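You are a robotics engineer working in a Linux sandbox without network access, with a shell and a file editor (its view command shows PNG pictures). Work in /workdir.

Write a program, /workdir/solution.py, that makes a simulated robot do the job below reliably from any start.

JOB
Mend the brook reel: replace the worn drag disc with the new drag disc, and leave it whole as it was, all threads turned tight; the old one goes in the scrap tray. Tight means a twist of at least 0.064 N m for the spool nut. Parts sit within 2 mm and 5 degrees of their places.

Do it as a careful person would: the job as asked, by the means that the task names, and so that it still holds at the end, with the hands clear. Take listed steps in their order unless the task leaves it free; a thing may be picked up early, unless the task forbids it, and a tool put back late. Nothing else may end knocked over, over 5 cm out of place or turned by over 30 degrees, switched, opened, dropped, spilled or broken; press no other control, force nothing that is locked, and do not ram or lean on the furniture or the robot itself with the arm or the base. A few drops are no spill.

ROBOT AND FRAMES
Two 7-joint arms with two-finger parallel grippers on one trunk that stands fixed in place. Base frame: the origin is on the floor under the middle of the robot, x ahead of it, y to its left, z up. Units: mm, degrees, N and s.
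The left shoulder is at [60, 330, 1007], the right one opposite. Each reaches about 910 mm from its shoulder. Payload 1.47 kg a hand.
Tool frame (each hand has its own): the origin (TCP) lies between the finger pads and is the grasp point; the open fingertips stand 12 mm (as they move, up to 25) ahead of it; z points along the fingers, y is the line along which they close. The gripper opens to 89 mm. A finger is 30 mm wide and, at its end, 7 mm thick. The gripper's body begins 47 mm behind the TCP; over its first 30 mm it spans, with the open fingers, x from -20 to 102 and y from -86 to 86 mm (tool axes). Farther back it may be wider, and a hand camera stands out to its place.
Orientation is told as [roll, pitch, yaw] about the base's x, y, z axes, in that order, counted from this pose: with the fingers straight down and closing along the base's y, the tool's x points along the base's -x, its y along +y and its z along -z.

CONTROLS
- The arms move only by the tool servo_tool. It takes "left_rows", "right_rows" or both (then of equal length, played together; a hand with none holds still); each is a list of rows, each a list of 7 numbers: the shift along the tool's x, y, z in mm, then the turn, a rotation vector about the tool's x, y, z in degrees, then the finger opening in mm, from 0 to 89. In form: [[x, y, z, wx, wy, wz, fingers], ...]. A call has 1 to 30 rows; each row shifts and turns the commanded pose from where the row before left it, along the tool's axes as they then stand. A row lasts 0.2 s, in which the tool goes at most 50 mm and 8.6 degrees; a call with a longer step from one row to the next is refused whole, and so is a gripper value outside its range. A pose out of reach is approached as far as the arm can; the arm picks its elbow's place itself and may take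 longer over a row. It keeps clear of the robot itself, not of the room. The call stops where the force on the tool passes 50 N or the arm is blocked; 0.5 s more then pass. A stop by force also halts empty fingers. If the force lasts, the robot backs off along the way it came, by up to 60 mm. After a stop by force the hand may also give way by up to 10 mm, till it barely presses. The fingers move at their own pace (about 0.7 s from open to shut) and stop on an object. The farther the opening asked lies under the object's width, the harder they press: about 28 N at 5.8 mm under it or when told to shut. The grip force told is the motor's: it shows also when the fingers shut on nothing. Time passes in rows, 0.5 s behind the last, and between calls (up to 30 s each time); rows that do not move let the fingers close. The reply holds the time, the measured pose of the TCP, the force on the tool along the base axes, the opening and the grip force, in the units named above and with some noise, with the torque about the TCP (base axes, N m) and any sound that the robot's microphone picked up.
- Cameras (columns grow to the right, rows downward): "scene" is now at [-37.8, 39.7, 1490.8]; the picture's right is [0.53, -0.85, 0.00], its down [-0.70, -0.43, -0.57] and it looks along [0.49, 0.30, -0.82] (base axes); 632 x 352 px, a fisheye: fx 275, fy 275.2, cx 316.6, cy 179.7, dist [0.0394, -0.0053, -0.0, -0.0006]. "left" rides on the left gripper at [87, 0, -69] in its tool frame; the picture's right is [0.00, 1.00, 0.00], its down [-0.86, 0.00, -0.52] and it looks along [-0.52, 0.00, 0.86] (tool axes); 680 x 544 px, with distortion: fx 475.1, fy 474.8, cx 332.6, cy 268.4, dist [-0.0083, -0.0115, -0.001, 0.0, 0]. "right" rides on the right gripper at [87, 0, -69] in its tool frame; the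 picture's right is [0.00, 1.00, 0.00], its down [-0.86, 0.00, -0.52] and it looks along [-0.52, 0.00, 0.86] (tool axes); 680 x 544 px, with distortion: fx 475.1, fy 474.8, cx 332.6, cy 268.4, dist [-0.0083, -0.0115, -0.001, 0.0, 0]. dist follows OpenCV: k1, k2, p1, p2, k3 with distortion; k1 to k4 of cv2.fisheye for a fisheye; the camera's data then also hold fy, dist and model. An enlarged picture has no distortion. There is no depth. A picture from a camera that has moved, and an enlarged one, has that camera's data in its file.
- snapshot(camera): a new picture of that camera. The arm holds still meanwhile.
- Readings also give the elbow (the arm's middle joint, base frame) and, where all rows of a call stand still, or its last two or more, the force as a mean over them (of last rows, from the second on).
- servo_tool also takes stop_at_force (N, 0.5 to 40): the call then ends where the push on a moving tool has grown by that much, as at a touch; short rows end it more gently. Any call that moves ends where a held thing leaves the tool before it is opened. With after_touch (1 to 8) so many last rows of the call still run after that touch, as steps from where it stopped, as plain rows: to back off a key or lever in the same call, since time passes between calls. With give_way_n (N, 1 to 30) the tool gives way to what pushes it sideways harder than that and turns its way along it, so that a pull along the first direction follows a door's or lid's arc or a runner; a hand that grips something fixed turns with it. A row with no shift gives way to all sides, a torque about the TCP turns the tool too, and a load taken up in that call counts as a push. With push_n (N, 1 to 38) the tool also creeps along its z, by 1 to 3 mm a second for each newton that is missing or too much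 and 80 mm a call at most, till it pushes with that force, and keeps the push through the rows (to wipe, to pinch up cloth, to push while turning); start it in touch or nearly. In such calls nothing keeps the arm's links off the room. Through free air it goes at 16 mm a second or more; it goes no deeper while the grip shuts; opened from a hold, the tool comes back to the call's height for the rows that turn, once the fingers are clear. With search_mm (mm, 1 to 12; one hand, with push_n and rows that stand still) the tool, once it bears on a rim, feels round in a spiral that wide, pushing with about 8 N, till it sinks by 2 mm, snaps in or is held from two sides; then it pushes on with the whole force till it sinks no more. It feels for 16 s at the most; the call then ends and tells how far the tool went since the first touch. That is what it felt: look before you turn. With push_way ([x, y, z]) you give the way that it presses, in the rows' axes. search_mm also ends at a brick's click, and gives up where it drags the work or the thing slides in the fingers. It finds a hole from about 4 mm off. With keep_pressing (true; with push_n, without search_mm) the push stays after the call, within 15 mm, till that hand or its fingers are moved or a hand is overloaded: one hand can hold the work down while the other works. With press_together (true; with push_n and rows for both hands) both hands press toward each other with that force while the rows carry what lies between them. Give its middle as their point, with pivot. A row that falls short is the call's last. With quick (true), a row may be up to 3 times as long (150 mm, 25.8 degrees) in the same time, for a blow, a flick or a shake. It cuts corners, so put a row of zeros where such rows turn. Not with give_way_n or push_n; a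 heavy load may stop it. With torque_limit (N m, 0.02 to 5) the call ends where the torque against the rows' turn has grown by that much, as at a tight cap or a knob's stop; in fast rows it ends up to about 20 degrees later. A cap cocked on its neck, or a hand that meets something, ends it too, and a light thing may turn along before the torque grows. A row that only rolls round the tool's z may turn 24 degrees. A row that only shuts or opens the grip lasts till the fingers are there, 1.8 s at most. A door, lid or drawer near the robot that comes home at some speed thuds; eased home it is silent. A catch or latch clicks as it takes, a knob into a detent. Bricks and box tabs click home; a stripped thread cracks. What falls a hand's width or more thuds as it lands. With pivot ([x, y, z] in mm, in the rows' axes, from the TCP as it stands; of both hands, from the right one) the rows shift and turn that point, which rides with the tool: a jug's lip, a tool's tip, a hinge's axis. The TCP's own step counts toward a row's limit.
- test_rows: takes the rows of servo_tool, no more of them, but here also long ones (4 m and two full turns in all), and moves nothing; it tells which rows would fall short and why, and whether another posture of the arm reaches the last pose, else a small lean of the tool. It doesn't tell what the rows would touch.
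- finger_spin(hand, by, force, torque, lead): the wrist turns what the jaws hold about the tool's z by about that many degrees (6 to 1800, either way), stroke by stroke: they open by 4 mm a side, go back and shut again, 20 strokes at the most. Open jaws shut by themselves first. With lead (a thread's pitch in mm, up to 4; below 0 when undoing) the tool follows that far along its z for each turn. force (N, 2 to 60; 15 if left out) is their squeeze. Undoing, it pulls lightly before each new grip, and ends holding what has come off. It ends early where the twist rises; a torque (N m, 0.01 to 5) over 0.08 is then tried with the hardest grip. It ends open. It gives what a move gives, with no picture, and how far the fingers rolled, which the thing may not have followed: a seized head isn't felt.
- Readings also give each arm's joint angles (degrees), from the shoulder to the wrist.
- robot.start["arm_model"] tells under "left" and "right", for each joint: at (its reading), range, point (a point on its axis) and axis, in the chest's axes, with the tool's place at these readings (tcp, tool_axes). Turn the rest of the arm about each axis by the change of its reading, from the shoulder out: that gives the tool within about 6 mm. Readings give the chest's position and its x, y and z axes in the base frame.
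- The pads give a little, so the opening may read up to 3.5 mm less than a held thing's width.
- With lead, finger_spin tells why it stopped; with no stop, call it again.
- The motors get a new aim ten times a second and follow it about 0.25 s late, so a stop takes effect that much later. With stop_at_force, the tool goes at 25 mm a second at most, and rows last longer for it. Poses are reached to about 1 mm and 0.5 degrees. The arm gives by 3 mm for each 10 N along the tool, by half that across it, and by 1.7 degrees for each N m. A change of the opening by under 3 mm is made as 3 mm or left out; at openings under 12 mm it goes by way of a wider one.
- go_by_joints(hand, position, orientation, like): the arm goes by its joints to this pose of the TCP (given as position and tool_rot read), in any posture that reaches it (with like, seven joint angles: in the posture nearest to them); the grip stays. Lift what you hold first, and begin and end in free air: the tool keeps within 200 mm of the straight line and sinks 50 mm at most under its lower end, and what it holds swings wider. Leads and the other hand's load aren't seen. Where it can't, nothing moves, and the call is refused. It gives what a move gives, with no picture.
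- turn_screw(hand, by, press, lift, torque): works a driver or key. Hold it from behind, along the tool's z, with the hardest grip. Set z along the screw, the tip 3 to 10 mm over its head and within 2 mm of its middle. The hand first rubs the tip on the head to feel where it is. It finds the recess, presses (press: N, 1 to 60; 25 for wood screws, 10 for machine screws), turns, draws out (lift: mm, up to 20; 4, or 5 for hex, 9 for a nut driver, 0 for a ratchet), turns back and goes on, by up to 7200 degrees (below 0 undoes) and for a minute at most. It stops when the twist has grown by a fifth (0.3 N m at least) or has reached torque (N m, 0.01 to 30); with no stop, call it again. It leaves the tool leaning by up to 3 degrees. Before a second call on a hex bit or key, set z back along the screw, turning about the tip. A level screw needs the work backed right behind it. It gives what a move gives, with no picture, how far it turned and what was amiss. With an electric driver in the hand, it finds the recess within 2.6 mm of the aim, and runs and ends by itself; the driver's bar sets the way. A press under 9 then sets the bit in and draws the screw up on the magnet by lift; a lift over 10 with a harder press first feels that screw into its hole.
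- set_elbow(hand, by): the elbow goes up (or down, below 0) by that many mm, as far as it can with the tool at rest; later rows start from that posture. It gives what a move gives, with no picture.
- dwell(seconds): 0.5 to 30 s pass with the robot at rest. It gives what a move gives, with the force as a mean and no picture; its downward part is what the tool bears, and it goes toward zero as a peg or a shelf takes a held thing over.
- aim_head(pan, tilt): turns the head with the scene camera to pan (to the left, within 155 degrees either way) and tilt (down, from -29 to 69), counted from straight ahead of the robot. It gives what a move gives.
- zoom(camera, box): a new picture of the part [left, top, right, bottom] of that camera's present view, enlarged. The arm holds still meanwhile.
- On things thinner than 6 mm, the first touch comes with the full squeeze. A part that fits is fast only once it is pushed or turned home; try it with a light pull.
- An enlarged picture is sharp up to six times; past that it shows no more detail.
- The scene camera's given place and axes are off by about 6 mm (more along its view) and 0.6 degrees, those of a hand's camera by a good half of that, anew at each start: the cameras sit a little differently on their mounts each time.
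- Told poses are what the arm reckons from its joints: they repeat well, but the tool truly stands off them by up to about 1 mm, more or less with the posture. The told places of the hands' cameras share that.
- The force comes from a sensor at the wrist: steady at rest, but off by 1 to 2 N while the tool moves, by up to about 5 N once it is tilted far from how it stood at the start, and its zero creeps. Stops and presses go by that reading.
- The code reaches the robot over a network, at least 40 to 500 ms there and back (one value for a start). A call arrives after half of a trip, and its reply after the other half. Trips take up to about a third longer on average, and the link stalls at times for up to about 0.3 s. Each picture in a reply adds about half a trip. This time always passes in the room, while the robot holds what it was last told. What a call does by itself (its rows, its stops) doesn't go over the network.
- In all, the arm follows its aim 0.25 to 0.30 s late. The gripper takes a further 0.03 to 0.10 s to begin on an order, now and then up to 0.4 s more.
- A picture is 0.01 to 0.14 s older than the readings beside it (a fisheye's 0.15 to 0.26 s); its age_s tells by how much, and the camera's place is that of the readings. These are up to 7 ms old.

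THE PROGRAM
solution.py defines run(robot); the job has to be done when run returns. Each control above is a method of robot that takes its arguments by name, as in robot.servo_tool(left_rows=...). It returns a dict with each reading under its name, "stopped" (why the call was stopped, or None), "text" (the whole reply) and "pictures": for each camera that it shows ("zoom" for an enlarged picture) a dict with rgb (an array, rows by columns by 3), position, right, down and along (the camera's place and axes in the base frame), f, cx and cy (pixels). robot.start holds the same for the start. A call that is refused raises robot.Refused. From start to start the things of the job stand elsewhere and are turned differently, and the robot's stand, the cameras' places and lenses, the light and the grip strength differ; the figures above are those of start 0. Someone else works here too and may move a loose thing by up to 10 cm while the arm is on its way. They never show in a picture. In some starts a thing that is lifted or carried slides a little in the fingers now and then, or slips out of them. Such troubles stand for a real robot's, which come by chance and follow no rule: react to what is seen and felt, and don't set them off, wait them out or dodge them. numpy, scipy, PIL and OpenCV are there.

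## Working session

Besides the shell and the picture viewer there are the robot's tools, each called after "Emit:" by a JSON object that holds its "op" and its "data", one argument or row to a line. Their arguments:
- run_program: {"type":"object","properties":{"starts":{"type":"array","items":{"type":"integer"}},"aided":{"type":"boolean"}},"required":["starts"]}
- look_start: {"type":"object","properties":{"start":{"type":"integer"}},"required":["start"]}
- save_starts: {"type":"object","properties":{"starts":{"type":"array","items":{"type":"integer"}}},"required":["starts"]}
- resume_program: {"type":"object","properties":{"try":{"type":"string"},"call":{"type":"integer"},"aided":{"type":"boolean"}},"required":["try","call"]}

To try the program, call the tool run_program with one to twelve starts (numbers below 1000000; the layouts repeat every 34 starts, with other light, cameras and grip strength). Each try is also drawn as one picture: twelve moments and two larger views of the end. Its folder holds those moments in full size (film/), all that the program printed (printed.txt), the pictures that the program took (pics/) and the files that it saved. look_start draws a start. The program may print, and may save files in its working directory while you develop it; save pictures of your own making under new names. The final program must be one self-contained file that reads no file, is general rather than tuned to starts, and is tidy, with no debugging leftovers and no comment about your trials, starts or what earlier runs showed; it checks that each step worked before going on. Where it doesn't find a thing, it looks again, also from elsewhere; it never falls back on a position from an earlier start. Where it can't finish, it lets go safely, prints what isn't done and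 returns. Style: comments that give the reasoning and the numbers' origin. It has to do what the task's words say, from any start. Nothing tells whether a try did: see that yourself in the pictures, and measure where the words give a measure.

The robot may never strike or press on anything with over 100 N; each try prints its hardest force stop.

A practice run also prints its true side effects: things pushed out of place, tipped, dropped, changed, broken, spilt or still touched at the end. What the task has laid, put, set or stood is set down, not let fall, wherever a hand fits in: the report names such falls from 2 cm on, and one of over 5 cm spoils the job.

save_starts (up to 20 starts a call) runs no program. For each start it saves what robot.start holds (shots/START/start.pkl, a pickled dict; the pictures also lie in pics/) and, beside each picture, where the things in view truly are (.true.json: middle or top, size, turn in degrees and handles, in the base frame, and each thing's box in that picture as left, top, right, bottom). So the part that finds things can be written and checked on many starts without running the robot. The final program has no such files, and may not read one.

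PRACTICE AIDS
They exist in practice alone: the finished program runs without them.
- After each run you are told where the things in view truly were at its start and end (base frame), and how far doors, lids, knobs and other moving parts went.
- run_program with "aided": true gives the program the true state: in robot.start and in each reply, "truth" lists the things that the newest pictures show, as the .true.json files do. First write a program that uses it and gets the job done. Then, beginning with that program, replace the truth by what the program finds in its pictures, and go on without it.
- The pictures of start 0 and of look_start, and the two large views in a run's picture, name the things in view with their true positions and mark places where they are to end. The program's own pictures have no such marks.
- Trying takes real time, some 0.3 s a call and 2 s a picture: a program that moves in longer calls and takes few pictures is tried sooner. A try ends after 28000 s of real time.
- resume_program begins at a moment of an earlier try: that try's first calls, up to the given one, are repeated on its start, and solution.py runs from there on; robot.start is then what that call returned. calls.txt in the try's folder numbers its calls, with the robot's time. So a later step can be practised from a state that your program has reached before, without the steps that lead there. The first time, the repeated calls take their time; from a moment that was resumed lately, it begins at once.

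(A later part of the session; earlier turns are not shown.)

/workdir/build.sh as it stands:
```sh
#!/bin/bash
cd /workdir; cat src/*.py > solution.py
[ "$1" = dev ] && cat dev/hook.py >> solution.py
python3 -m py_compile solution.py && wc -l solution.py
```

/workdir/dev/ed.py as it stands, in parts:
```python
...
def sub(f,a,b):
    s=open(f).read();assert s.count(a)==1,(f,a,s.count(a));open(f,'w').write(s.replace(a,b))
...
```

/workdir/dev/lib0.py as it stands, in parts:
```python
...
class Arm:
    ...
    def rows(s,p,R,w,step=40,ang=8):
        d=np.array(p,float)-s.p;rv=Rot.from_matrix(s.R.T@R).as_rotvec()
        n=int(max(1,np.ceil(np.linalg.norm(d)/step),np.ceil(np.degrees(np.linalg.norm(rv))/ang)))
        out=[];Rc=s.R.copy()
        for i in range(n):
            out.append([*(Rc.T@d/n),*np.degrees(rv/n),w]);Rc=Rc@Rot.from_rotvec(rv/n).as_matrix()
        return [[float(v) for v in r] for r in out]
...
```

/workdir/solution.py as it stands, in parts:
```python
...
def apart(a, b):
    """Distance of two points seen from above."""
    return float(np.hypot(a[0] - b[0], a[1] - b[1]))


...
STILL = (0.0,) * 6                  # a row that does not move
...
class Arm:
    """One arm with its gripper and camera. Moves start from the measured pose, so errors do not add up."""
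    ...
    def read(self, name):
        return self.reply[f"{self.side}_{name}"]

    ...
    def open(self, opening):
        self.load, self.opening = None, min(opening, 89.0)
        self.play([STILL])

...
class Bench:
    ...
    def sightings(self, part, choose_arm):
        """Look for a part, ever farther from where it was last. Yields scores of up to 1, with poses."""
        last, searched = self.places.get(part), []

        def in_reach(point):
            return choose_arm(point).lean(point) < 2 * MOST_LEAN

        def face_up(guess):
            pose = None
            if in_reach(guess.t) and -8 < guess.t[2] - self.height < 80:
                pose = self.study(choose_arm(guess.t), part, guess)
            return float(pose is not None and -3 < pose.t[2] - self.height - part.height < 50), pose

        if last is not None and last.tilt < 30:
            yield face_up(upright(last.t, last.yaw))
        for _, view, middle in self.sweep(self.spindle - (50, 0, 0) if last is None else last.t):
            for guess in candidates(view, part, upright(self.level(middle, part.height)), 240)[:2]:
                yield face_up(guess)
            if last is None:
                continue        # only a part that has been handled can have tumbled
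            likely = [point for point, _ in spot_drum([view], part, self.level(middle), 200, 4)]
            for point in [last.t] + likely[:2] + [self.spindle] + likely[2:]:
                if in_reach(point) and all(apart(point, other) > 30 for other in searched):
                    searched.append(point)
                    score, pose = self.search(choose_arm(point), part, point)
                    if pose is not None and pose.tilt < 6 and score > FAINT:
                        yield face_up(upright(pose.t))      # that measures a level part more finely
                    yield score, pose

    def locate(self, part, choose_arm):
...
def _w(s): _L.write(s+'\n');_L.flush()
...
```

```bash
cd /workdir; for s in 0 6 13; do grep -o "new drag disc [-0-9 ]*" runs/022_start$s/log.txt | tail -1; done; grep -n "^> \(set_right\|tip_over\|to_mat\|search\)\|^< \(search\|locate \)\|^!" runs/022_start6/log.txt | cut -c1-140; grep -n "^> \(set_right\|tip_over\|to_mat\|search\)\|^< \(search\|locate \)\|^!" runs/022_start13/log.txt | cut -c1-140 | tail -22
```

```text
new drag disc 606 -118 734 81 0
new drag disc 601 157 734 103 0
new drag disc 
210:< locate  = P(609.0 -101.6 738.6 y-0.0 t0.0)
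230:< locate  = P(609.1 -101.7 738.6 y-0.0 t0.0)
231:> set_right new P(609.1 -101.7 730.6 y45.0 t179.2) left
282:< locate  = P(592.2 155.0 738.6 y-0.0 t0.0)
283:> set_right new P(592.2 155.0 730.6 y45.0 t179.2) left
284:> tip_over new P(592.2 155.0 730.6 y175.8 t180.0) left
330:> search left new [592.2 155.  745.3]
337:< search  = [0.50 P(600.7 155.6 745.9 y-3.4 t90.8)]
338:> search left new [681.9  95.7 745.4]
345:< search  = [0.34 P(716.9 63.9 750.6 y-84.5 t106.0)]
346:> search left new [721.3  72.1 745.4]
353:< search  = [0.39 P(743.3 46.5 743.7 y-89.8 t103.6)]
365:> search left new [833.7  26.9 745.4]
372:< search  = [0.35 P(805.5 37.6 734.1 y178.9 t132.2)]
384:> search left new [915.3 160.6 760.1]
391:< search  = [0.20 P(873.6 186.7 751.1 y144.1 t140.7)]
392:> search left new [821.9 277.6 760.1]
399:< search  = [0.33 P(798.8 281.5 748.0 y179.2 t132.7)]
407:> search left new [ 750.1 -119.4  760.1]
415:< search  = [0.27 P(719.0 -142.8 753.1 y89.6 t133.7)]
421:> search left new [803.2 457.3 760.1]
428:< search  = [0.38 P(810.3 445.0 760.9 y95.4 t80.2)]
429:> search left new [796.3 517.3 760.1]
436:< search  = [0.45 P(799.3 532.4 754.9 y95.2 t68.1)]
451:> search left new [872.   30.1 745.4]
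458:< search  = [0.18 P(847.7 56.3 744.9 y100.5 t121.8)]
464:> search left new [608.5 474.  745.4]
471:< search  = [0.29 P(619.9 485.8 750.1 y7.2 t153.8)]
487:> search left new [ 710.7 -243.   745.4]
495:< search  = [0.15 P(670.6 -228.2 757.9 y-167.0 t135.1)]
496:> search left new [ 669.4 -238.1  760.1]
503:< search  = [0.29 P(629.0 -207.9 778.9 y-89.8 t99.5)]
551:< locate  = P(600.7 155.6 745.9 y-3.4 t90.8)
552:> set_right new P(592.7 156.0 746.0 y176.6 t89.2) left
553:> tip_over new P(592.7 156.0 746.0 y176.6 t89.2) left
590:> search left new [596.7 155.8 742.6]
597:< search  = [0.73 P(594.0 156.3 731.1 y91.7 t177.7)]
598:< locate  = P(594.0 156.3 731.1 y91.7 t177.7)
606:> search left new [594.  156.3 731.1]
613:< search  = [0.80 P(593.9 156.2 730.3 y-116.1 t179.0)]
614:< locate  = P(593.9 156.2 730.3 y-116.1 t179.0)
615:> set_right new P(593.9 156.2 730.3 y-116.1 t179.0) left
616:> tip_over new P(593.9 156.2 730.3 y175.9 t180.0) left
647:> search left new [593.9 156.2 745.3]
654:< search  = [0.58 P(595.5 157.2 745.9 y176.4 t90.1)]
655:< locate  = P(595.5 157.2 745.9 y176.4 t90.1)
656:> set_right new P(595.5 157.2 745.9 y176.4 t90.1) left
657:> tip_over new P(595.5 157.2 745.9 y176.4 t90.1) left
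698:< locate  = P(602.0 157.1 738.6 y-0.0 t0.0)
295:< search  = [0.57 P(600.5 94.0 745.7 y-9.9 t90.6)]
296:< locate  = P(600.5 94.0 745.7 y-9.9 t90.6)
297:> set_right new P(592.6 95.3 745.8 y170.1 t89.4) left
298:> tip_over new P(592.6 95.3 745.8 y170.1 t89.4) left
335:> search left new [596.6  94.7 742.4]
342:< search  = [0.81 P(595.9 95.0 730.3 y-126.8 t179.2)]
343:< locate  = P(595.9 95.0 730.3 y-126.8 t179.2)
351:> search left new [595.9  95.  730.3]
358:< search  = [0.82 P(595.8 95.1 730.1 y-121.7 t178.7)]
359:< locate  = P(595.8 95.1 730.1 y-121.7 t178.7)
360:> set_right new P(595.8 95.1 730.1 y-121.7 t178.7) left
361:> tip_over new P(595.8 95.1 730.1 y170.3 t180.0) left
398:> search left new [595.8  95.1 745.3]
405:< search  = [0.56 P(596.4 94.9 746.3 y170.0 t89.3)]
406:< locate  = P(596.4 94.9 746.3 y170.0 t89.3)
407:> set_right new P(596.4 94.9 746.3 y170.0 t89.3) left
408:> tip_over new P(596.4 94.9 746.3 y170.0 t89.3) left
421:! carry Mishap('the new drag disc is not in the fingers')
422:! put_down Mishap('the new drag disc is not in the fingers')
423:! tip_over Mishap('the new drag disc is not in the fingers')
424:! set_right Mishap('the new drag disc is not in the fingers')
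443:< locate  = P(619.6 89.6 738.6 y-0.0 t0.0)
```

```bash
cd /workdir; cat dev/ed.py; python3 - <<'EOF'
exec(open('dev/ed.py').read())
sub(B,"""                    yield score, pose
""","""                    # Far from where it was lost, among other things on the bench, a likeness has to be better.
                    yield score - max(apart(point, last.t) - 100, 0) / 2000, pose
""")
EOF
cat > dev/lab3.py <<'EOF'

import sys as _sys
_play=Arm.play;_left=[3];_rng=np.random.default_rng()
def _dplay(self,rows,**guard):
    names=[_sys._getframe(k).f_code.co_name for k in range(1,5)]
    if self.load and _left[0] and 'carry' in names and len(rows)>1 and _rng.random()<0.2:
        _left[0]-=1;part=self.load;k=int(_rng.integers(0,len(rows)));keep=self.opening
        print('DROP',part.name[:9],'call',_n[0]+1);_w('! DROP '+part.name)
        r=[[float(v) for v in (*row[:6],keep if i<k else part.width+4)] for i,row in enumerate(rows[:k+3])]
        self.robot.servo_tool(**{f"{self.side}_rows":r})
        return _play(self,[STILL]*2)
    return _play(self,rows,**guard)
Arm.play=_dplay
EOF
./build.sh dev; cat dev/lab3.py >> solution.py; cat dev/sum.py
```

```text
import re
def sub(f,a,b):
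    s=open(f).read();assert s.count(a)==1,(f,a,s.count(a));open(f,'w').write(s.replace(a,b))
def func(f,name,new,ind='    '):
    s=open(f).read()
    m=re.search(r'^%sdef %s\(.*?(?=^\n(?:%s(?:def |# ----|@)|\n\S)|\Z)'%(ind,name,ind),s,re.S|re.M);assert m,name
    e=m.end()
    if not new and s[e:e+1]=='\n': e+=1
    open(f,'w').write(s[:m.start()]+new+s[e:])
P,V,A,B,J='src/20_parts.py','src/30_vision.py','src/40_arm.py','src/50_bench.py','src/60_job.py'
1490 solution.py
import sys,re,glob
for d in sorted(glob.glob(f'runs/{sys.argv[1]}_start*'),key=lambda s:int(s.split('start')[1])):
    L=open(d+'/log.txt').read().split('\n');n=0;T={};out=[];tw=None;last=None;hop=None;pend=None
    for i,l in enumerate(L):
        m=re.match(r'    #(\d+) ',l)
        if m:
            n=int(m[1]);t=re.search(r'\] T(-?[\d.]+) w([\d.]+)/([\d.]+)',l)
            if t:
                last=float(t[1]);g=t[3]
                if tw is not None: tw.append(last)
            if hop is not None and 'servo' in l: hop+=1
        if 'TRUE' in l:
            for s in l.strip()[5:].split('; '):
                k=re.match(r'(\D+?) (-?\d.*)',s);T[k[1].replace(' drag disc','').replace('reel ','').replace('spool nut','nut')]=k[2]
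        if l.startswith('> thread_on'): hop=0
        if l.startswith(('> release','> screw_down','!')) and hop is not None: out.append(f'h{hop}');hop=None
        if l.startswith('> screw_down'): out.append('sp'+T.get('spool','0 0 0 0').split()[3]+'/'+T.get('frame','0 0 0 0').split()[3])
        if l.startswith('> tighten'): tw=[last]
        if l.startswith('< tighten'):
            out.append('tw%d:%s g%s'%(n,' '.join('%d'%round(100*(x-tw[0])) for x in tw[1:]),g));tw=None
        if l.startswith('!') and not L[i-1].startswith('!'): out.append(f'[{n} {l[2:70]}]');pend=(n,len(out)-1)
        if pend and n>=pend[0]+3:
            k=[x for x in ('nut','new','worn','spool') if x in out[pend[1]]]
            if k: out[pend[1]]+='->'+T.get(k[0],'?')
            pend=None
    print(d.split('start')[1],' '.join(out),'END',T.get('spool'),'|',T.get('frame'))
```

Emit:
{"op": "run_program", "data": {
  "starts": [24,25,26,27,28,29,30,31,32,33,9,20],
  "aided": true
}}

```text
start 24: the program ran to its end; ended at 668 s after 395 calls; force stops 0; side effects: none; picture: runs/023_start24/film.png
truly, at the start (base frame, mm): new drag disc middle [711.0, 193.0, 734.0], turned -76.0 degrees; reel spool middle [710.0, 95.0, 759.0], turned -130.0 degrees; spool nut middle [710.0, 95.0, 775.0], turned -90.0 degrees; scrap tray top [612.0, 286.0, 734.0], turned -120.0 degrees; paste tub middle [610.0, 490.0, 746.0], turned -78.0 degrees; exhaust header middle [616.0, -255.0, 745.0], turned -80.0 degrees; scrap tray middle [612.0, 286.0, 741.0], turned -120.0 degrees; leader packet middle [700.0, 484.0, 744.0], turned -98.0 degrees; roll cage middle [700.0, -240.0, 753.0], turned -85.0 degrees; wind deflector middle [615.0, -334.0, 739.0], turned -104.0 degrees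; reel frame middle [716.0, 95.0, 754.0], turned -90.0 degrees; brown carton right bottom flap middle [608.0, 660.0, 734.0], turned to -0.0 degrees (shut 90.0, open 0.0); racing seat middle [700.0, -325.0, 747.0], turned -100.0 degrees; brown carton back bottom flap middle [604.0, 690.0, 741.0], turned to 0.0 degrees (shut 90.0, open 0.0)
truly, at the end (base frame, mm): new drag disc middle [711.0, 95.0, 746.0], turned -80.0 degrees; reel spool middle [711.0, 95.0, 759.0], turned -129.0 degrees; spool nut middle [711.0, 95.0, 775.0], turned 155.0 degrees; worn drag disc middle [616.0, 289.0, 738.0], turned -77.0 degrees; scrap tray top [612.0, 286.0, 734.0], turned -120.0 degrees; wind deflector middle [615.0, -334.0, 739.0], turned -104.0 degrees; scrap tray middle [612.0, 286.0, 741.0], turned -120.0 degrees; exhaust header middle [616.0, -255.0, 745.0], turned -80.0 degrees; small wing middle [608.0, -420.0, 738.0], turned -95.0 degrees; paste tub middle [610.0, 490.0, 746.0], turned -78.0 degrees; racing seat middle [700.0, -325.0, 747.0], turned -100.0 degrees; roll cage middle [700.0, -240.0, 753.0], turned -85.0 degrees; fuel tank middle [700.0, -410.0, 737.0], turned -82.0 degrees; leader packet middle [700.0, 484.0, 744.0], turned -98.0 degrees; thin wheel middle [795.0, -327.0, 751.0], turned -90.0 degrees; thin wheel middle [795.0, -399.0, 751.0], turned -90.0 degrees
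truly, parts that move: brown carton right bottom flap turns from 90 (shut) to 0 (open) degrees: -0 at the start, -0 to -0 on the way, -0 at the end; brown carton back bottom flap turns from 90 (shut) to 0 (open) degrees: 0 at the start, 0 to 0 on the way, 0 at the end
DROP spool nut call 105
Trying again: the spool nut is not in the fingers.
The reel is mended.
real s 1037 cpu 37

start 25: the program ran to its end; ended at 591 s after 387 calls; force stops 0; side effects: none; picture: runs/023_start25/film.png
truly, at the start (base frame, mm): new drag disc middle [691.0, -166.0, 734.0], turned -42.0 degrees; reel spool middle [710.0, -55.0, 759.0], turned -130.0 degrees; spool nut middle [710.0, -55.0, 775.0], turned -90.0 degrees; scrap tray top [664.0, 167.0, 734.0], turned -58.0 degrees; exhaust header middle [616.0, -405.0, 745.0], turned -80.0 degrees; roll cage middle [700.0, -390.0, 753.0], turned -85.0 degrees; reel frame middle [716.0, -55.0, 754.0], turned -90.0 degrees; parachute pack middle [795.0, -390.0, 739.0], turned -75.0 degrees; scrap tray middle [664.0, 167.0, 741.0], turned -58.0 degrees; wind deflector middle [615.0, -484.0, 739.0], turned -104.0 degrees; racing seat middle [700.0, -475.0, 747.0], turned -100.0 degrees; paste tub middle [610.0, 340.0, 746.0], turned -78.0 degrees; thin wheel middle [795.0, -477.0, 751.0], turned -90.0 degrees; small wing middle [608.0, -570.0, 738.0], turned -95.0 degrees; fuel tank middle [700.0, -560.0, 737.0], turned -82.0 degrees; leader packet middle [700.0, 334.0, 744.0], turned -98.0 degrees
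truly, at the end (base frame, mm): reel spool middle [710.0, -55.0, 759.0], turned -131.0 degrees; spool nut middle [710.0, -55.0, 775.0], turned 98.0 degrees; worn drag disc middle [666.0, 167.0, 738.0], turned -72.0 degrees; scrap tray top [664.0, 167.0, 734.0], turned -58.0 degrees; paste tub middle [610.0, 340.0, 746.0], turned -78.0 degrees; exhaust header middle [616.0, -405.0, 745.0], turned -80.0 degrees; wind deflector middle [615.0, -484.0, 739.0], turned -104.0 degrees; leader packet middle [700.0, 334.0, 744.0], turned -98.0 degrees; roll cage middle [700.0, -390.0, 753.0], turned -85.0 degrees; brown carton back bottom flap middle [604.0, 540.0, 741.0], turned to 0.0 degrees (shut 90.0, open 0.0); scrap tray middle [664.0, 167.0, 741.0], turned -58.0 degrees; racing seat middle [700.0, -475.0, 747.0], turned -100.0 degrees; small wing middle [608.0, -570.0, 738.0], turned -95.0 degrees; brown carton back wall middle [685.0, 540.0, 741.0], turned to 178.0 degrees (shut 90.0, open 0.0); fuel tank middle [700.0, -560.0, 737.0], turned -82.0 degrees; nymph case middle [800.0, 338.0, 743.0], turned -84.0 degrees
truly, parts that move: brown carton right bottom flap turns from 90 (shut) to 0 (open) degrees: -0 at the start, -0 to -0 on the way, -0 at the end; brown carton back bottom flap turns from 90 (shut) to 0 (open) degrees: 0 at the start, 0 to 0 on the way, 0 at the end; brown carton right wall turns from 90 (shut) to 0 (open) degrees: 2 at the start, 2 to 2 on the way, 2 at the end; brown carton back wall turns from 90 (shut) to 0 (open) degrees: 178 at the start, 178 to 178 on the way, 178 at the end; brown carton right top flap turns from 90 (shut) to 0 (open) degrees: -0 at the start, -0 to -0 on the way, -0 at the end
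DROP worn drag call 180
Trying again: the worn drag disc is not in the fingers.
DROP spool call 246
Trying again: the spool is not in the fingers.
DROP spool nut call 306
Trying again: the spool nut is not in the fingers.
The reel is mended.
real s 964 cpu 17

start 26: the program ran to its end; ended at 578 s after 339 calls; force stops 0; side effects: none; picture: runs/023_start26/film.png
truly, at the start (base frame, mm): new drag disc middle [754.0, 229.0, 734.0], turned -19.0 degrees; reel spool middle [710.0, 145.0, 759.0], turned -130.0 degrees; spool nut middle [710.0, 145.0, 775.0], turned -90.0 degrees; scrap tray top [625.0, -6.0, 734.0], turned -75.0 degrees; exhaust header middle [616.0, -205.0, 745.0], turned -80.0 degrees; scrap tray middle [625.0, -6.0, 741.0], turned -75.0 degrees; wind deflector middle [615.0, -284.0, 739.0], turned -104.0 degrees; roll cage middle [700.0, -190.0, 753.0], turned -85.0 degrees; racing seat middle [700.0, -275.0, 747.0], turned -100.0 degrees; small wing middle [608.0, -370.0, 738.0], turned -95.0 degrees
truly, at the end (base frame, mm): reel spool middle [710.0, 146.0, 759.0], turned -129.0 degrees; spool nut middle [711.0, 146.0, 775.0], turned -157.0 degrees; worn drag disc middle [627.0, -3.0, 738.0], turned -104.0 degrees; scrap tray top [625.0, -6.0, 734.0], turned -75.0 degrees; small wing middle [608.0, -370.0, 738.0], turned -95.0 degrees; wind deflector middle [615.0, -284.0, 739.0], turned -104.0 degrees; exhaust header middle [616.0, -205.0, 745.0], turned -80.0 degrees; racing seat middle [700.0, -275.0, 747.0], turned -100.0 degrees; fuel tank middle [700.0, -360.0, 737.0], turned -82.0 degrees; paste tub middle [610.0, 540.0, 746.0], turned -78.0 degrees; roll cage middle [700.0, -190.0, 753.0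], turned -85.0 degrees; leader packet middle [700.0, 534.0, 744.0], turned -98.0 degrees; reel frame middle [717.0, 145.0, 754.0], turned -91.0 degrees; thin wheel middle [795.0, -349.0, 751.0], turned -90.0 degrees; thin wheel middle [795.0, -277.0, 751.0], turned -90.0 degrees; parachute pack middle [795.0, -190.0, 739.0], turned -75.0 degrees
DROP spool nut call 237
Trying again: the spool nut is not in the fingers.
DROP spool nut call 257
Trying again: the spool nut is not in the fingers.
The reel is mended.
real s 911 cpu 14

start 27: the program ran to its end; ended at 542 s after 340 calls; force stops 0; side effects: none; picture: runs/023_start27/film.png
truly, at the start (base frame, mm): new drag disc middle [642.0, 40.0, 734.0], turned 135.0 degrees; reel spool middle [710.0, 145.0, 759.0], turned -130.0 degrees; spool nut middle [710.0, 145.0, 775.0], turned -90.0 degrees; scrap tray top [643.0, 313.0, 734.0], turned -105.0 degrees; scrap tray middle [643.0, 313.0, 741.0], turned -105.0 degrees; paste tub middle [610.0, 540.0, 746.0], turned -78.0 degrees; leader packet middle [700.0, 534.0, 744.0], turned -98.0 degrees; reel frame middle [716.0, 145.0, 754.0], turned -90.0 degrees; exhaust header middle [616.0, -205.0, 745.0], turned -80.0 degrees
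truly, at the end (base frame, mm): reel spool middle [710.0, 146.0, 759.0], turned -126.0 degrees; spool nut middle [710.0, 145.0, 775.0], turned 174.0 degrees; worn drag disc middle [644.0, 315.0, 738.0], turned -75.0 degrees; scrap tray top [643.0, 313.0, 734.0], turned -105.0 degrees; small wing middle [608.0, -370.0, 738.0], turned -95.0 degrees; wind deflector middle [615.0, -284.0, 739.0], turned -104.0 degrees; scrap tray middle [643.0, 313.0, 741.0], turned -105.0 degrees; exhaust header middle [616.0, -205.0, 745.0], turned -80.0 degrees; racing seat middle [700.0, -275.0, 747.0], turned -100.0 degrees; fuel tank middle [700.0, -360.0, 737.0], turned -82.0 degrees; paste tub middle [610.0, 540.0, 746.0], turned -78.0 degrees; roll cage middle [700.0, -190.0, 753.0], turned -85.0 degrees; leader packet middle [700.0, 534.0, 744.0], turned -98.0 degrees; reel frame middle [717.0, 145.0, 754.0], turned -91.0 degrees; thin wheel middle [795.0, -349.0, 751.0], turned -90.0 degrees; thin wheel middle [795.0, -277.0, 751.0], turned -90.0 degrees
DROP spool nut call 223
Trying again: the spool nut is not in the fingers.
DROP spool nut call 257
Trying again: the spool nut is not in the fingers.
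The reel is mended.
real s 865 cpu 14

start 28: the program ran to its end; ended at 681 s after 427 calls; force stops 0; side effects: none; picture: runs/023_start28/film.png
truly, at the start (base frame, mm): new drag disc middle [714.0, -214.0, 734.0], turned -114.0 degrees; reel spool middle [710.0, -55.0, 759.0], turned -130.0 degrees; spool nut middle [710.0, -55.0, 775.0], turned -90.0 degrees; scrap tray top [699.0, 193.0, 734.0], turned -124.0 degrees; paste tub middle [610.0, 340.0, 746.0], turned -78.0 degrees; scrap tray middle [699.0, 193.0, 741.0], turned -124.0 degrees; leader packet middle [700.0, 334.0, 744.0], turned -98.0 degrees; exhaust header middle [616.0, -405.0, 745.0], turned -80.0 degrees; reel frame middle [716.0, -55.0, 754.0], turned -90.0 degrees
truly, at the end (base frame, mm): reel spool middle [710.0, -54.0, 759.0], turned -132.0 degrees; spool nut middle [710.0, -55.0, 775.0], turned -64.0 degrees; worn drag disc middle [700.0, 193.0, 738.0], turned -66.0 degrees; scrap tray top [699.0, 193.0, 734.0], turned -124.0 degrees; paste tub middle [610.0, 340.0, 746.0], turned -78.0 degrees; exhaust header middle [616.0, -405.0, 745.0], turned -80.0 degrees; wind deflector middle [615.0, -484.0, 739.0], turned -104.0 degrees; leader packet middle [700.0, 334.0, 744.0], turned -98.0 degrees; roll cage middle [700.0, -390.0, 753.0], turned -85.0 degrees; brown carton back bottom flap middle [604.0, 540.0, 741.0], turned to 0.0 degrees (shut 90.0, open 0.0); scrap tray middle [699.0, 193.0, 741.0], turned -124.0 degrees; racing seat middle [700.0, -475.0, 747.0], turned -100.0 degrees; small wing middle [608.0, -570.0, 738.0], turned -95.0 degrees; brown carton back wall middle [685.0, 540.0, 741.0], turned to 178.0 degrees (shut 90.0, open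 0.0); fuel tank middle [700.0, -560.0, 737.0], turned -82.0 degrees; nymph case middle [800.0, 338.0, 743.0], turned -84.0 degrees
truly, parts that move: brown carton right bottom flap turns from 90 (shut) to 0 (open) degrees: -0 at the start, -0 to -0 on the way, -0 at the end; brown carton back bottom flap turns from 90 (shut) to 0 (open) degrees: 0 at the start, 0 to 0 on the way, 0 at the end; brown carton right wall turns from 90 (shut) to 0 (open) degrees: 2 at the start, 2 to 2 on the way, 2 at the end; brown carton back wall turns from 90 (shut) to 0 (open) degrees: 178 at the start, 178 to 178 on the way, 178 at the end; brown carton right top flap turns from 90 (shut) to 0 (open) degrees: -0 at the start, -0 to -0 on the way, -0 at the end; brown carton back top flap turns from 90 (shut) to 0 (open) degrees: 0 at the start, 0 to 0 on the way, 0 at the end
DROP spool nut call 112
Trying again: the spool nut is not in the fingers.
DROP spool nut call 148
Trying again: the spool nut is not in the fingers.
DROP spool call 200
Trying again: the spool is not in the fingers.
The reel is mended.
real s 1059 cpu 31

start 29: the program ran to its end; ended at 639 s after 364 calls; force stops 0; side effects: none; picture: runs/023_start29/film.png
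truly, at the start (base frame, mm): new drag disc middle [706.0, -131.0, 734.0], turned -11.0 degrees; reel spool middle [710.0, 45.0, 759.0], turned -130.0 degrees; spool nut middle [710.0, 45.0, 775.0], turned -90.0 degrees; scrap tray top [647.0, 158.0, 734.0], turned -93.0 degrees; paste tub middle [610.0, 440.0, 746.0], turned -78.0 degrees; leader packet middle [700.0, 434.0, 744.0], turned -98.0 degrees; scrap tray middle [647.0, 158.0, 741.0], turned -93.0 degrees; nymph case middle [800.0, 438.0, 743.0], turned -84.0 degrees; exhaust header middle [616.0, -305.0, 745.0], turned -80.0 degrees; brown carton right bottom flap middle [608.0, 610.0, 734.0], turned to -0.0 degrees (shut 90.0, open 0.0); brown carton back bottom flap middle [604.0, 640.0, 741.0], turned to 0.0 degrees (shut 90.0, open 0.0); brown carton right wall middle [685.0, 610.0, 734.0], turned to 2.0 degrees (shut 90.0, open 0.0); reel frame middle [716.0, 45.0, 754.0], turned -90.0 degrees; wind deflector middle [615.0, -384.0, 739.0], turned -104.0 degrees; roll cage middle [700.0, -290.0, 753.0], turned -85.0 degrees; brown carton back wall middle [685.0, 640.0, 741.0], turned to 178.0 degrees (shut 90.0, open 0.0)
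truly, at the end (base frame, mm): reel spool middle [710.0, 45.0, 759.0], turned -130.0 degrees; spool nut middle [710.0, 45.0, 775.0], turned 178.0 degrees; worn drag disc middle [650.0, 160.0, 738.0], turned -90.0 degrees; scrap tray top [647.0, 158.0, 734.0], turned -93.0 degrees; exhaust header middle [616.0, -305.0, 745.0], turned -80.0 degrees; wind deflector middle [615.0, -384.0, 739.0], turned -104.0 degrees; paste tub middle [610.0, 440.0, 746.0], turned -78.0 degrees; small wing middle [608.0, -470.0, 738.0], turned -95.0 degrees; roll cage middle [700.0, -290.0, 753.0], turned -85.0 degrees; racing seat middle [700.0, -375.0, 747.0], turned -100.0 degrees; leader packet middle [700.0, 434.0, 744.0], turned -98.0 degrees; scrap tray middle [647.0, 158.0, 741.0], turned -93.0 degrees; fuel tank middle [700.0, -460.0, 737.0], turned -82.0 degrees; thin wheel middle [795.0, -377.0, 751.0], turned -90.0 degrees; parachute pack middle [795.0, -290.0, 739.0], turned -75.0 degrees; brown carton back bottom flap middle [604.0, 640.0, 741.0], turned to 0.0 degrees (shut 90.0, open 0.0)
truly, parts that move: brown carton right bottom flap turns from 90 (shut) to 0 (open) degrees: -0 at the start, -0 to -0 on the way, -0 at the end; brown carton back bottom flap turns from 90 (shut) to 0 (open) degrees: 0 at the start, 0 to 0 on the way, 0 at the end; brown carton right wall turns from 90 (shut) to 0 (open) degrees: 2 at the start, 2 to 2 on the way, 2 at the end; brown carton back wall turns from 90 (shut) to 0 (open) degrees: 178 at the start, 178 to 178 on the way, 178 at the end
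DROP new drag  call 55
Trying again: the new drag disc is not in the fingers.
DROP new drag  call 70
Trying again: the new drag disc is not in the fingers.
DROP new drag  call 86
Trying again: the new drag disc is not in the fingers.
The reel is mended.
real s 979 cpu 17

start 30: the program ran to its end; ended at 975 s after 603 calls; force stops 0; side effects: none; picture: runs/023_start30/film.png
truly, at the start (base frame, mm): new drag disc middle [648.0, -157.0, 734.0], turned 152.0 degrees; reel spool middle [710.0, -55.0, 759.0], turned -130.0 degrees; spool nut middle [710.0, -55.0, 775.0], turned -90.0 degrees; scrap tray top [597.0, 96.0, 734.0], turned -68.0 degrees; exhaust header middle [616.0, -405.0, 745.0], turned -80.0 degrees; scrap tray middle [597.0, 96.0, 741.0], turned -68.0 degrees; reel frame middle [716.0, -55.0, 754.0], turned -90.0 degrees; roll cage middle [700.0, -390.0, 753.0], turned -85.0 degrees; paste tub middle [610.0, 340.0, 746.0], turned -78.0 degrees; wind deflector middle [615.0, -484.0, 739.0], turned -104.0 degrees; leader packet middle [700.0, 334.0, 744.0], turned -98.0 degrees; racing seat middle [700.0, -475.0, 747.0], turned -100.0 degrees; parachute pack middle [795.0, -390.0, 739.0], turned -75.0 degrees
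truly, at the end (base frame, mm): new drag disc middle [710.0, -55.0, 746.0], turned 143.0 degrees; reel spool middle [710.0, -55.0, 759.0], turned -138.0 degrees; spool nut middle [710.0, -55.0, 775.0], turned -78.0 degrees; worn drag disc middle [611.0, 93.0, 738.0], turned 114.0 degrees; scrap tray top [597.0, 96.0, 734.0], turned -68.0 degrees; paste tub middle [610.0, 340.0, 746.0], turned -78.0 degrees; exhaust header middle [616.0, -405.0, 745.0], turned -80.0 degrees; wind deflector middle [615.0, -484.0, 739.0], turned -104.0 degrees; leader packet middle [700.0, 334.0, 744.0], turned -98.0 degrees; roll cage middle [700.0, -390.0, 753.0], turned -85.0 degrees; brown carton back bottom flap middle [604.0, 540.0, 741.0], turned to 0.0 degrees (shut 90.0, open 0.0); scrap tray middle [597.0, 96.0, 741.0], turned -68.0 degrees; racing seat middle [700.0, -475.0, 747.0], turned -100.0 degrees; small wing middle [608.0, -570.0, 738.0], turned -95.0 degrees; brown carton back wall middle [685.0, 540.0, 741.0], turned to 178.0 degrees (shut 90.0, open 0.0); fuel tank middle [700.0, -560.0, 737.0], turned -82.0 degrees
truly, parts that move: brown carton right bottom flap turns from 90 (shut) to 0 (open) degrees: -0 at the start, -0 to -0 on the way, -0 at the end; brown carton back bottom flap turns from 90 (shut) to 0 (open) degrees: 0 at the start, 0 to 0 on the way, 0 at the end; brown carton right wall turns from 90 (shut) to 0 (open) degrees: 2 at the start, 2 to 2 on the way, 2 at the end; brown carton back wall turns from 90 (shut) to 0 (open) degrees: 178 at the start, 178 to 178 on the way, 178 at the end; brown carton back top flap turns from 90 (shut) to 0 (open) degrees: 0 at the start, 0 to 0 on the way, 0 at the end; brown carton right top flap turns from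 90 (shut) to 0 (open) degrees: -0 at the start, -0 to -0 on the way, -0 at the end
DROP worn drag call 310
Trying again: the worn drag disc is not in the fingers.
DROP spool nut call 402
Trying again: the spool nut is not in the fingers.
DROP spool nut call 438
Trying again: the spool nut is not in the fingers.
The reel is mended.
real s 1479 cpu 78

start 31: the program ran to its end; ended at 594 s after 326 calls; force stops 0; side effects: none; picture: runs/023_start31/film.png
truly, at the start (base frame, mm): new drag disc middle [705.0, -155.0, 734.0], turned -166.0 degrees; reel spool middle [710.0, 45.0, 759.0], turned -130.0 degrees; spool nut middle [710.0, 45.0, 775.0], turned -90.0 degrees; scrap tray top [727.0, 202.0, 734.0], turned -72.0 degrees; paste tub middle [610.0, 440.0, 746.0], turned -78.0 degrees; exhaust header middle [616.0, -305.0, 745.0], turned -80.0 degrees; leader packet middle [700.0, 434.0, 744.0], turned -98.0 degrees; roll cage middle [700.0, -290.0, 753.0], turned -85.0 degrees; wind deflector middle [615.0, -384.0, 739.0], turned -104.0 degrees; scrap tray middle [727.0, 202.0, 741.0], turned -72.0 degrees; racing seat middle [700.0, -375.0, 747.0], turned -100.0 degrees; reel frame middle [716.0, 45.0, 754.0], turned -90.0 degrees; small wing middle [608.0, -470.0, 738.0], turned -95.0 degrees
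truly, at the end (base frame, mm): reel spool middle [711.0, 45.0, 759.0], turned -128.0 degrees; spool nut middle [711.0, 45.0, 775.0], turned 179.0 degrees; worn drag disc middle [729.0, 203.0, 738.0], turned -85.0 degrees; scrap tray top [727.0, 202.0, 734.0], turned -72.0 degrees; exhaust header middle [616.0, -305.0, 745.0], turned -80.0 degrees; wind deflector middle [615.0, -384.0, 739.0], turned -104.0 degrees; paste tub middle [610.0, 440.0, 746.0], turned -78.0 degrees; small wing middle [608.0, -470.0, 738.0], turned -95.0 degrees; roll cage middle [700.0, -290.0, 753.0], turned -85.0 degrees; racing seat middle [700.0, -375.0, 747.0], turned -100.0 degrees; leader packet middle [700.0, 434.0, 744.0], turned -98.0 degrees; fuel tank middle [700.0, -460.0, 737.0], turned -82.0 degrees; scrap tray middle [727.0, 202.0, 741.0], turned -72.0 degrees; thin wheel middle [795.0, -377.0, 751.0], turned -90.0 degrees; parachute pack middle [795.0, -290.0, 739.0], turned -75.0 degrees; brown carton back bottom flap middle [604.0, 640.0, 741.0], turned to 0.0 degrees (shut 90.0, open 0.0)
truly, parts that move: brown carton right bottom flap turns from 90 (shut) to 0 (open) degrees: -0 at the start, -0 to -0 on the way, -0 at the end; brown carton back bottom flap turns from 90 (shut) to 0 (open) degrees: 0 at the start, 0 to 0 on the way, 0 at the end
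DROP spool call 218
Trying again: the spool is not in the fingers.
The reel is mended.
real s 938 cpu 15

start 32: the program ran to its end; ended at 1067 s after 621 calls; force stops 0; side effects: none; picture: runs/023_start32/film.png
truly, at the start (base frame, mm): new drag disc middle [749.0, 0.0, 734.0], turned 133.0 degrees; reel spool middle [710.0, 95.0, 759.0], turned -130.0 degrees; spool nut middle [710.0, 95.0, 775.0], turned -90.0 degrees; scrap tray top [629.0, 318.0, 734.0], turned -83.0 degrees; exhaust header middle [616.0, -255.0, 745.0], turned -80.0 degrees; roll cage middle [700.0, -240.0, 753.0], turned -85.0 degrees; reel frame middle [716.0, 95.0, 754.0], turned -90.0 degrees; wind deflector middle [615.0, -334.0, 739.0], turned -104.0 degrees; scrap tray middle [629.0, 318.0, 741.0], turned -83.0 degrees; racing seat middle [700.0, -325.0, 747.0], turned -100.0 degrees
truly, at the end (base frame, mm): reel spool middle [711.0, 95.0, 759.0], turned -129.0 degrees; spool nut middle [711.0, 95.0, 775.0], turned -179.0 degrees; worn drag disc middle [630.0, 319.0, 738.0], turned -76.0 degrees; scrap tray top [629.0, 318.0, 734.0], turned -83.0 degrees; wind deflector middle [615.0, -334.0, 739.0], turned -104.0 degrees; exhaust header middle [616.0, -255.0, 745.0], turned -80.0 degrees; scrap tray middle [629.0, 318.0, 741.0], turned -83.0 degrees; small wing middle [608.0, -420.0, 738.0], turned -95.0 degrees; paste tub middle [610.0, 490.0, 746.0], turned -78.0 degrees; racing seat middle [700.0, -325.0, 747.0], turned -100.0 degrees; roll cage middle [700.0, -240.0, 753.0], turned -85.0 degrees; fuel tank middle [700.0, -410.0, 737.0], turned -82.0 degrees; leader packet middle [700.0, 484.0, 744.0], turned -98.0 degrees; thin wheel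 middle [795.0, -327.0, 751.0], turned -90.0 degrees; thin wheel middle [795.0, -399.0, 751.0], turned -90.0 degrees; parachute pack middle [795.0, -240.0, 739.0], turned -75.0 degrees
truly, parts that move: brown carton right bottom flap turns from 90 (shut) to 0 (open) degrees: -0 at the start, -0 to -0 on the way, -0 at the end; brown carton right wall turns from 90 (shut) to 0 (open) degrees: 2 at the start, 2 to 2 on the way, 2 at the end; brown carton back bottom flap turns from 90 (shut) to 0 (open) degrees: 0 at the start, 0 to 0 on the way, 0 at the end; brown carton back top flap turns from 90 (shut) to 0 (open) degrees: 0 at the start, 0 to 0 on the way, 0 at the end; brown carton back wall turns from 90 (shut) to 0 (open) degrees: 178 at the start, 178 to 178 on the way, 178 at the end; brown carton right top flap turns from 90 (shut) to 0 (open) degrees: -0 at the start, -0 to -0 on the way, -0 at the end
DROP new drag  call 205
Trying again: the new drag disc is not in the fingers.
DROP new drag  call 225
Trying again: the new drag disc is not in the fingers.
Trying again: the fingers met something over the new drag disc.
DROP new drag  call 253
Trying again: the new drag disc is not in the fingers.
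The reel is mended.
real s 1644 cpu 76

start 33: the program ran to its end; ended at 1576 s after 798 calls; force stops 0; side effects: none; picture: runs/023_start33/film.png
truly, at the start (base frame, mm): new drag disc middle [604.0, -104.0, 734.0], turned -21.0 degrees; reel spool middle [710.0, -155.0, 759.0], turned -130.0 degrees; spool nut middle [710.0, -155.0, 775.0], turned -90.0 degrees; scrap tray top [652.0, 61.0, 734.0], turned -107.0 degrees; exhaust header middle [616.0, -505.0, 745.0], turned -80.0 degrees; roll cage middle [700.0, -490.0, 753.0], turned -85.0 degrees; reel frame middle [716.0, -155.0, 754.0], turned -90.0 degrees; wind deflector middle [615.0, -584.0, 739.0], turned -104.0 degrees; parachute pack middle [795.0, -490.0, 739.0], turned -75.0 degrees; racing seat middle [700.0, -575.0, 747.0], turned -100.0 degrees; scrap tray middle [652.0, 61.0, 741.0], turned -107.0 degrees; thin wheel middle [795.0, -577.0, 751.0], turned -90.0 degrees; paste tub middle [610.0, 240.0, 746.0], turned -78.0 degrees; brook reel leaflet middle [880.0, -69.0, 863.0], turned -93.0 degrees; small wing middle [608.0, -670.0, 738.0], turned -95.0 degrees; fuel tank middle [700.0, -660.0, 737.0], turned -82.0 degrees
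truly, at the end (base frame, mm): new drag disc middle [604.0, -104.0, 734.0], turned -21.0 degrees; reel spool middle [615.0, -215.0, 760.0], turned 46.0 degrees; spool nut middle [635.0, -155.0, 739.0], turned 92.0 degrees; worn drag disc middle [709.0, -154.0, 746.0], turned -91.0 degrees; scrap tray top [652.0, 61.0, 734.0], turned -107.0 degrees; paste tub middle [610.0, 240.0, 746.0], turned -78.0 degrees; brown carton right bottom flap middle [608.0, 410.0, 734.0], turned to -0.0 degrees (shut 90.0, open 0.0); brown carton back bottom flap middle [604.0, 440.0, 741.0], turned to 0.0 degrees (shut 90.0, open 0.0); exhaust header middle [616.0, -505.0, 745.0], turned -80.0 degrees; brown carton right wall middle [685.0, 410.0, 734.0], turned to 2.0 degrees (shut 90.0, open 0.0); brown carton back wall middle [685.0, 440.0, 741.0], turned to 178.0 degrees (shut 90.0, open 0.0); leader packet middle [700.0, 234.0, 744.0], turned -98.0 degrees; roll cage middle [700.0, -490.0, 753.0], turned -85.0 degrees; brown carton front bottom flap middle [604.0, 580.0, 732.0], turned to 0.0 degrees (shut 90.0, open 0.0); wind deflector middle [615.0, -584.0, 739.0], turned -104.0 degrees; reel frame middle [716.0, -155.0, 754.0], turned -91.0 degrees
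truly, parts that move: brown carton right bottom flap turns from 90 (shut) to 0 (open) degrees: -0 at the start, -0 to -0 on the way, -0 at the end; brown carton back bottom flap turns from 90 (shut) to 0 (open) degrees: 0 at the start, 0 to 0 on the way, 0 at the end; brown carton right wall turns from 90 (shut) to 0 (open) degrees: 2 at the start, 2 to 2 on the way, 2 at the end; brown carton back wall turns from 90 (shut) to 0 (open) degrees: 178 at the start, 178 to 178 on the way, 178 at the end; brown carton front bottom flap turns from 90 (shut) to 0 (open) degrees: 0 at the start, 0 to 0 on the way, 0 at the end; brown carton left bottom flap turns from 90 (shut) to 0 (open) degrees: 0 at the start, 0 to 0 on the way, 0 at the end; brown carton back top flap turns from 90 (shut) to 0 (open) degrees: 0 at the start, 0 to 0 on the way, 0 at the end; brown carton right top flap turns from 90 (shut) to 0 (open) degrees: -0 at the start, -0 to -0 on the way, -0 at the end
DROP spool call 144
Trying again: the spool is not in the fingers.
DROP spool call 188
Trying again: the spool is not in the fingers.
Trying again: the right arm does not reach its aim.
Trying again: the right arm does not reach its aim.
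Stopped: the spool was not found. Not done: take off the spool; put the worn drag disc in the scrap tray; fit the new drag disc; fit the spool; turn the spool nut on tight.
real s 2205 cpu 226

start 9: the program ran to its end; ended at 540 s after 339 calls; force stops 0; side effects: none; picture: runs/023_start9/film.png
truly, at the start (base frame, mm): new drag disc middle [598.0, -115.0, 734.0], turned -79.0 degrees; reel spool middle [710.0, 45.0, 759.0], turned -130.0 degrees; spool nut middle [710.0, 45.0, 775.0], turned -90.0 degrees; scrap tray top [611.0, 190.0, 734.0], turned -124.0 degrees; exhaust header middle [616.0, -305.0, 745.0], turned -80.0 degrees; roll cage middle [700.0, -290.0, 753.0], turned -85.0 degrees; wind deflector middle [615.0, -384.0, 739.0], turned -104.0 degrees; racing seat middle [700.0, -375.0, 747.0], turned -100.0 degrees; parachute pack middle [795.0, -290.0, 739.0], turned -75.0 degrees; thin wheel middle [795.0, -377.0, 751.0], turned -90.0 degrees; small wing middle [608.0, -470.0, 738.0], turned -95.0 degrees; reel frame middle [716.0, 45.0, 754.0], turned -90.0 degrees; fuel tank middle [700.0, -460.0, 737.0], turned -82.0 degrees; thin wheel middle [795.0, -449.0, 751.0], turned -90.0 degrees; scrap tray middle [611.0, 190.0, 741.0], turned -124.0 degrees; paste tub middle [610.0, 440.0, 746.0], turned -78.0 degrees
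truly, at the end (base frame, mm): reel spool middle [709.0, 46.0, 759.0], turned -130.0 degrees; spool nut middle [710.0, 45.0, 775.0], turned -178.0 degrees; worn drag disc middle [613.0, 191.0, 738.0], turned -90.0 degrees; scrap tray top [611.0, 190.0, 734.0], turned -124.0 degrees; exhaust header middle [616.0, -305.0, 745.0], turned -80.0 degrees; wind deflector middle [615.0, -384.0, 739.0], turned -104.0 degrees; paste tub middle [610.0, 440.0, 746.0], turned -78.0 degrees; small wing middle [608.0, -470.0, 738.0], turned -95.0 degrees; scrap tray middle [611.0, 190.0, 741.0], turned -124.0 degrees; roll cage middle [700.0, -290.0, 753.0], turned -85.0 degrees; racing seat middle [700.0, -375.0, 747.0], turned -100.0 degrees; leader packet middle [700.0, 434.0, 744.0], turned -98.0 degrees; fuel tank middle [700.0, -460.0, 737.0], turned -82.0 degrees; thin wheel middle [795.0, -377.0, 751.0], turned -90.0 degrees; parachute pack middle [795.0, -290.0, 739.0], turned -75.0 degrees; brown carton back bottom flap middle [604.0, 640.0, 741.0], turned to 0.0 degrees (shut 90.0, open 0.0)
truly, parts that move: brown carton right bottom flap turns from 90 (shut) to 0 (open) degrees: -0 at the start, -0 to -0 on the way, -0 at the end; brown carton back bottom flap turns from 90 (shut) to 0 (open) degrees: 0 at the start, 0 to 0 on the way, 0 at the end; brown carton right wall turns from 90 (shut) to 0 (open) degrees: 2 at the start, 2 to 2 on the way, 2 at the end
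DROP worn drag call 149
Trying again: the worn drag disc is not in the fingers.
DROP worn drag call 164
Trying again: the worn drag disc is not in the fingers.
DROP worn drag call 180
Trying again: the worn drag disc is not in the fingers.
The reel is mended.
real s 907 cpu 14

start 20: the program ran to its end; ended at 551 s after 353 calls; force stops 0; side effects: none; picture: runs/023_start20/film.png
truly, at the start (base frame, mm): new drag disc middle [733.0, -207.0, 734.0], turned -42.0 degrees; reel spool middle [710.0, -55.0, 759.0], turned -130.0 degrees; spool nut middle [710.0, -55.0, 775.0], turned -90.0 degrees; scrap tray top [630.0, 71.0, 734.0], turned -104.0 degrees; paste tub middle [610.0, 340.0, 746.0], turned -78.0 degrees; scrap tray middle [630.0, 71.0, 741.0], turned -104.0 degrees; leader packet middle [700.0, 334.0, 744.0], turned -98.0 degrees; exhaust header middle [616.0, -405.0, 745.0], turned -80.0 degrees
truly, at the end (base frame, mm): new drag disc middle [709.0, -55.0, 746.0], turned -47.0 degrees; reel spool middle [709.0, -54.0, 759.0], turned -130.0 degrees; spool nut middle [709.0, -55.0, 775.0], turned 77.0 degrees; worn drag disc middle [631.0, 72.0, 738.0], turned -68.0 degrees; scrap tray top [630.0, 71.0, 734.0], turned -104.0 degrees; paste tub middle [610.0, 340.0, 746.0], turned -78.0 degrees; exhaust header middle [616.0, -405.0, 745.0], turned -80.0 degrees; wind deflector middle [615.0, -484.0, 739.0], turned -104.0 degrees; leader packet middle [700.0, 334.0, 744.0], turned -98.0 degrees; roll cage middle [700.0, -390.0, 753.0], turned -85.0 degrees; brown carton back bottom flap middle [604.0, 540.0, 741.0], turned to 0.0 degrees (shut 90.0, open 0.0); racing seat middle [700.0, -475.0, 747.0], turned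 -100.0 degrees; small wing middle [608.0, -570.0, 738.0], turned -95.0 degrees; brown carton back wall middle [685.0, 540.0, 741.0], turned to 178.0 degrees (shut 90.0, open 0.0); scrap tray middle [630.0, 71.0, 741.0], turned -104.0 degrees; fuel tank middle [700.0, -560.0, 737.0], turned -82.0 degrees
truly, parts that move: brown carton right bottom flap turns from 90 (shut) to 0 (open) degrees: -0 at the start, -0 to -0 on the way, -0 at the end; brown carton back bottom flap turns from 90 (shut) to 0 (open) degrees: 0 at the start, 0 to 0 on the way, 0 at the end; brown carton right wall turns from 90 (shut) to 0 (open) degrees: 2 at the start, 2 to 2 on the way, 2 at the end; brown carton back wall turns from 90 (shut) to 0 (open) degrees: 178 at the start, 178 to 178 on the way, 178 at the end
DROP spool call 208
Trying again: the spool is not in the fingers.
Trying again: the spool sits askew in the fingers.
The reel is mended.
real s 877 cpu 18
```

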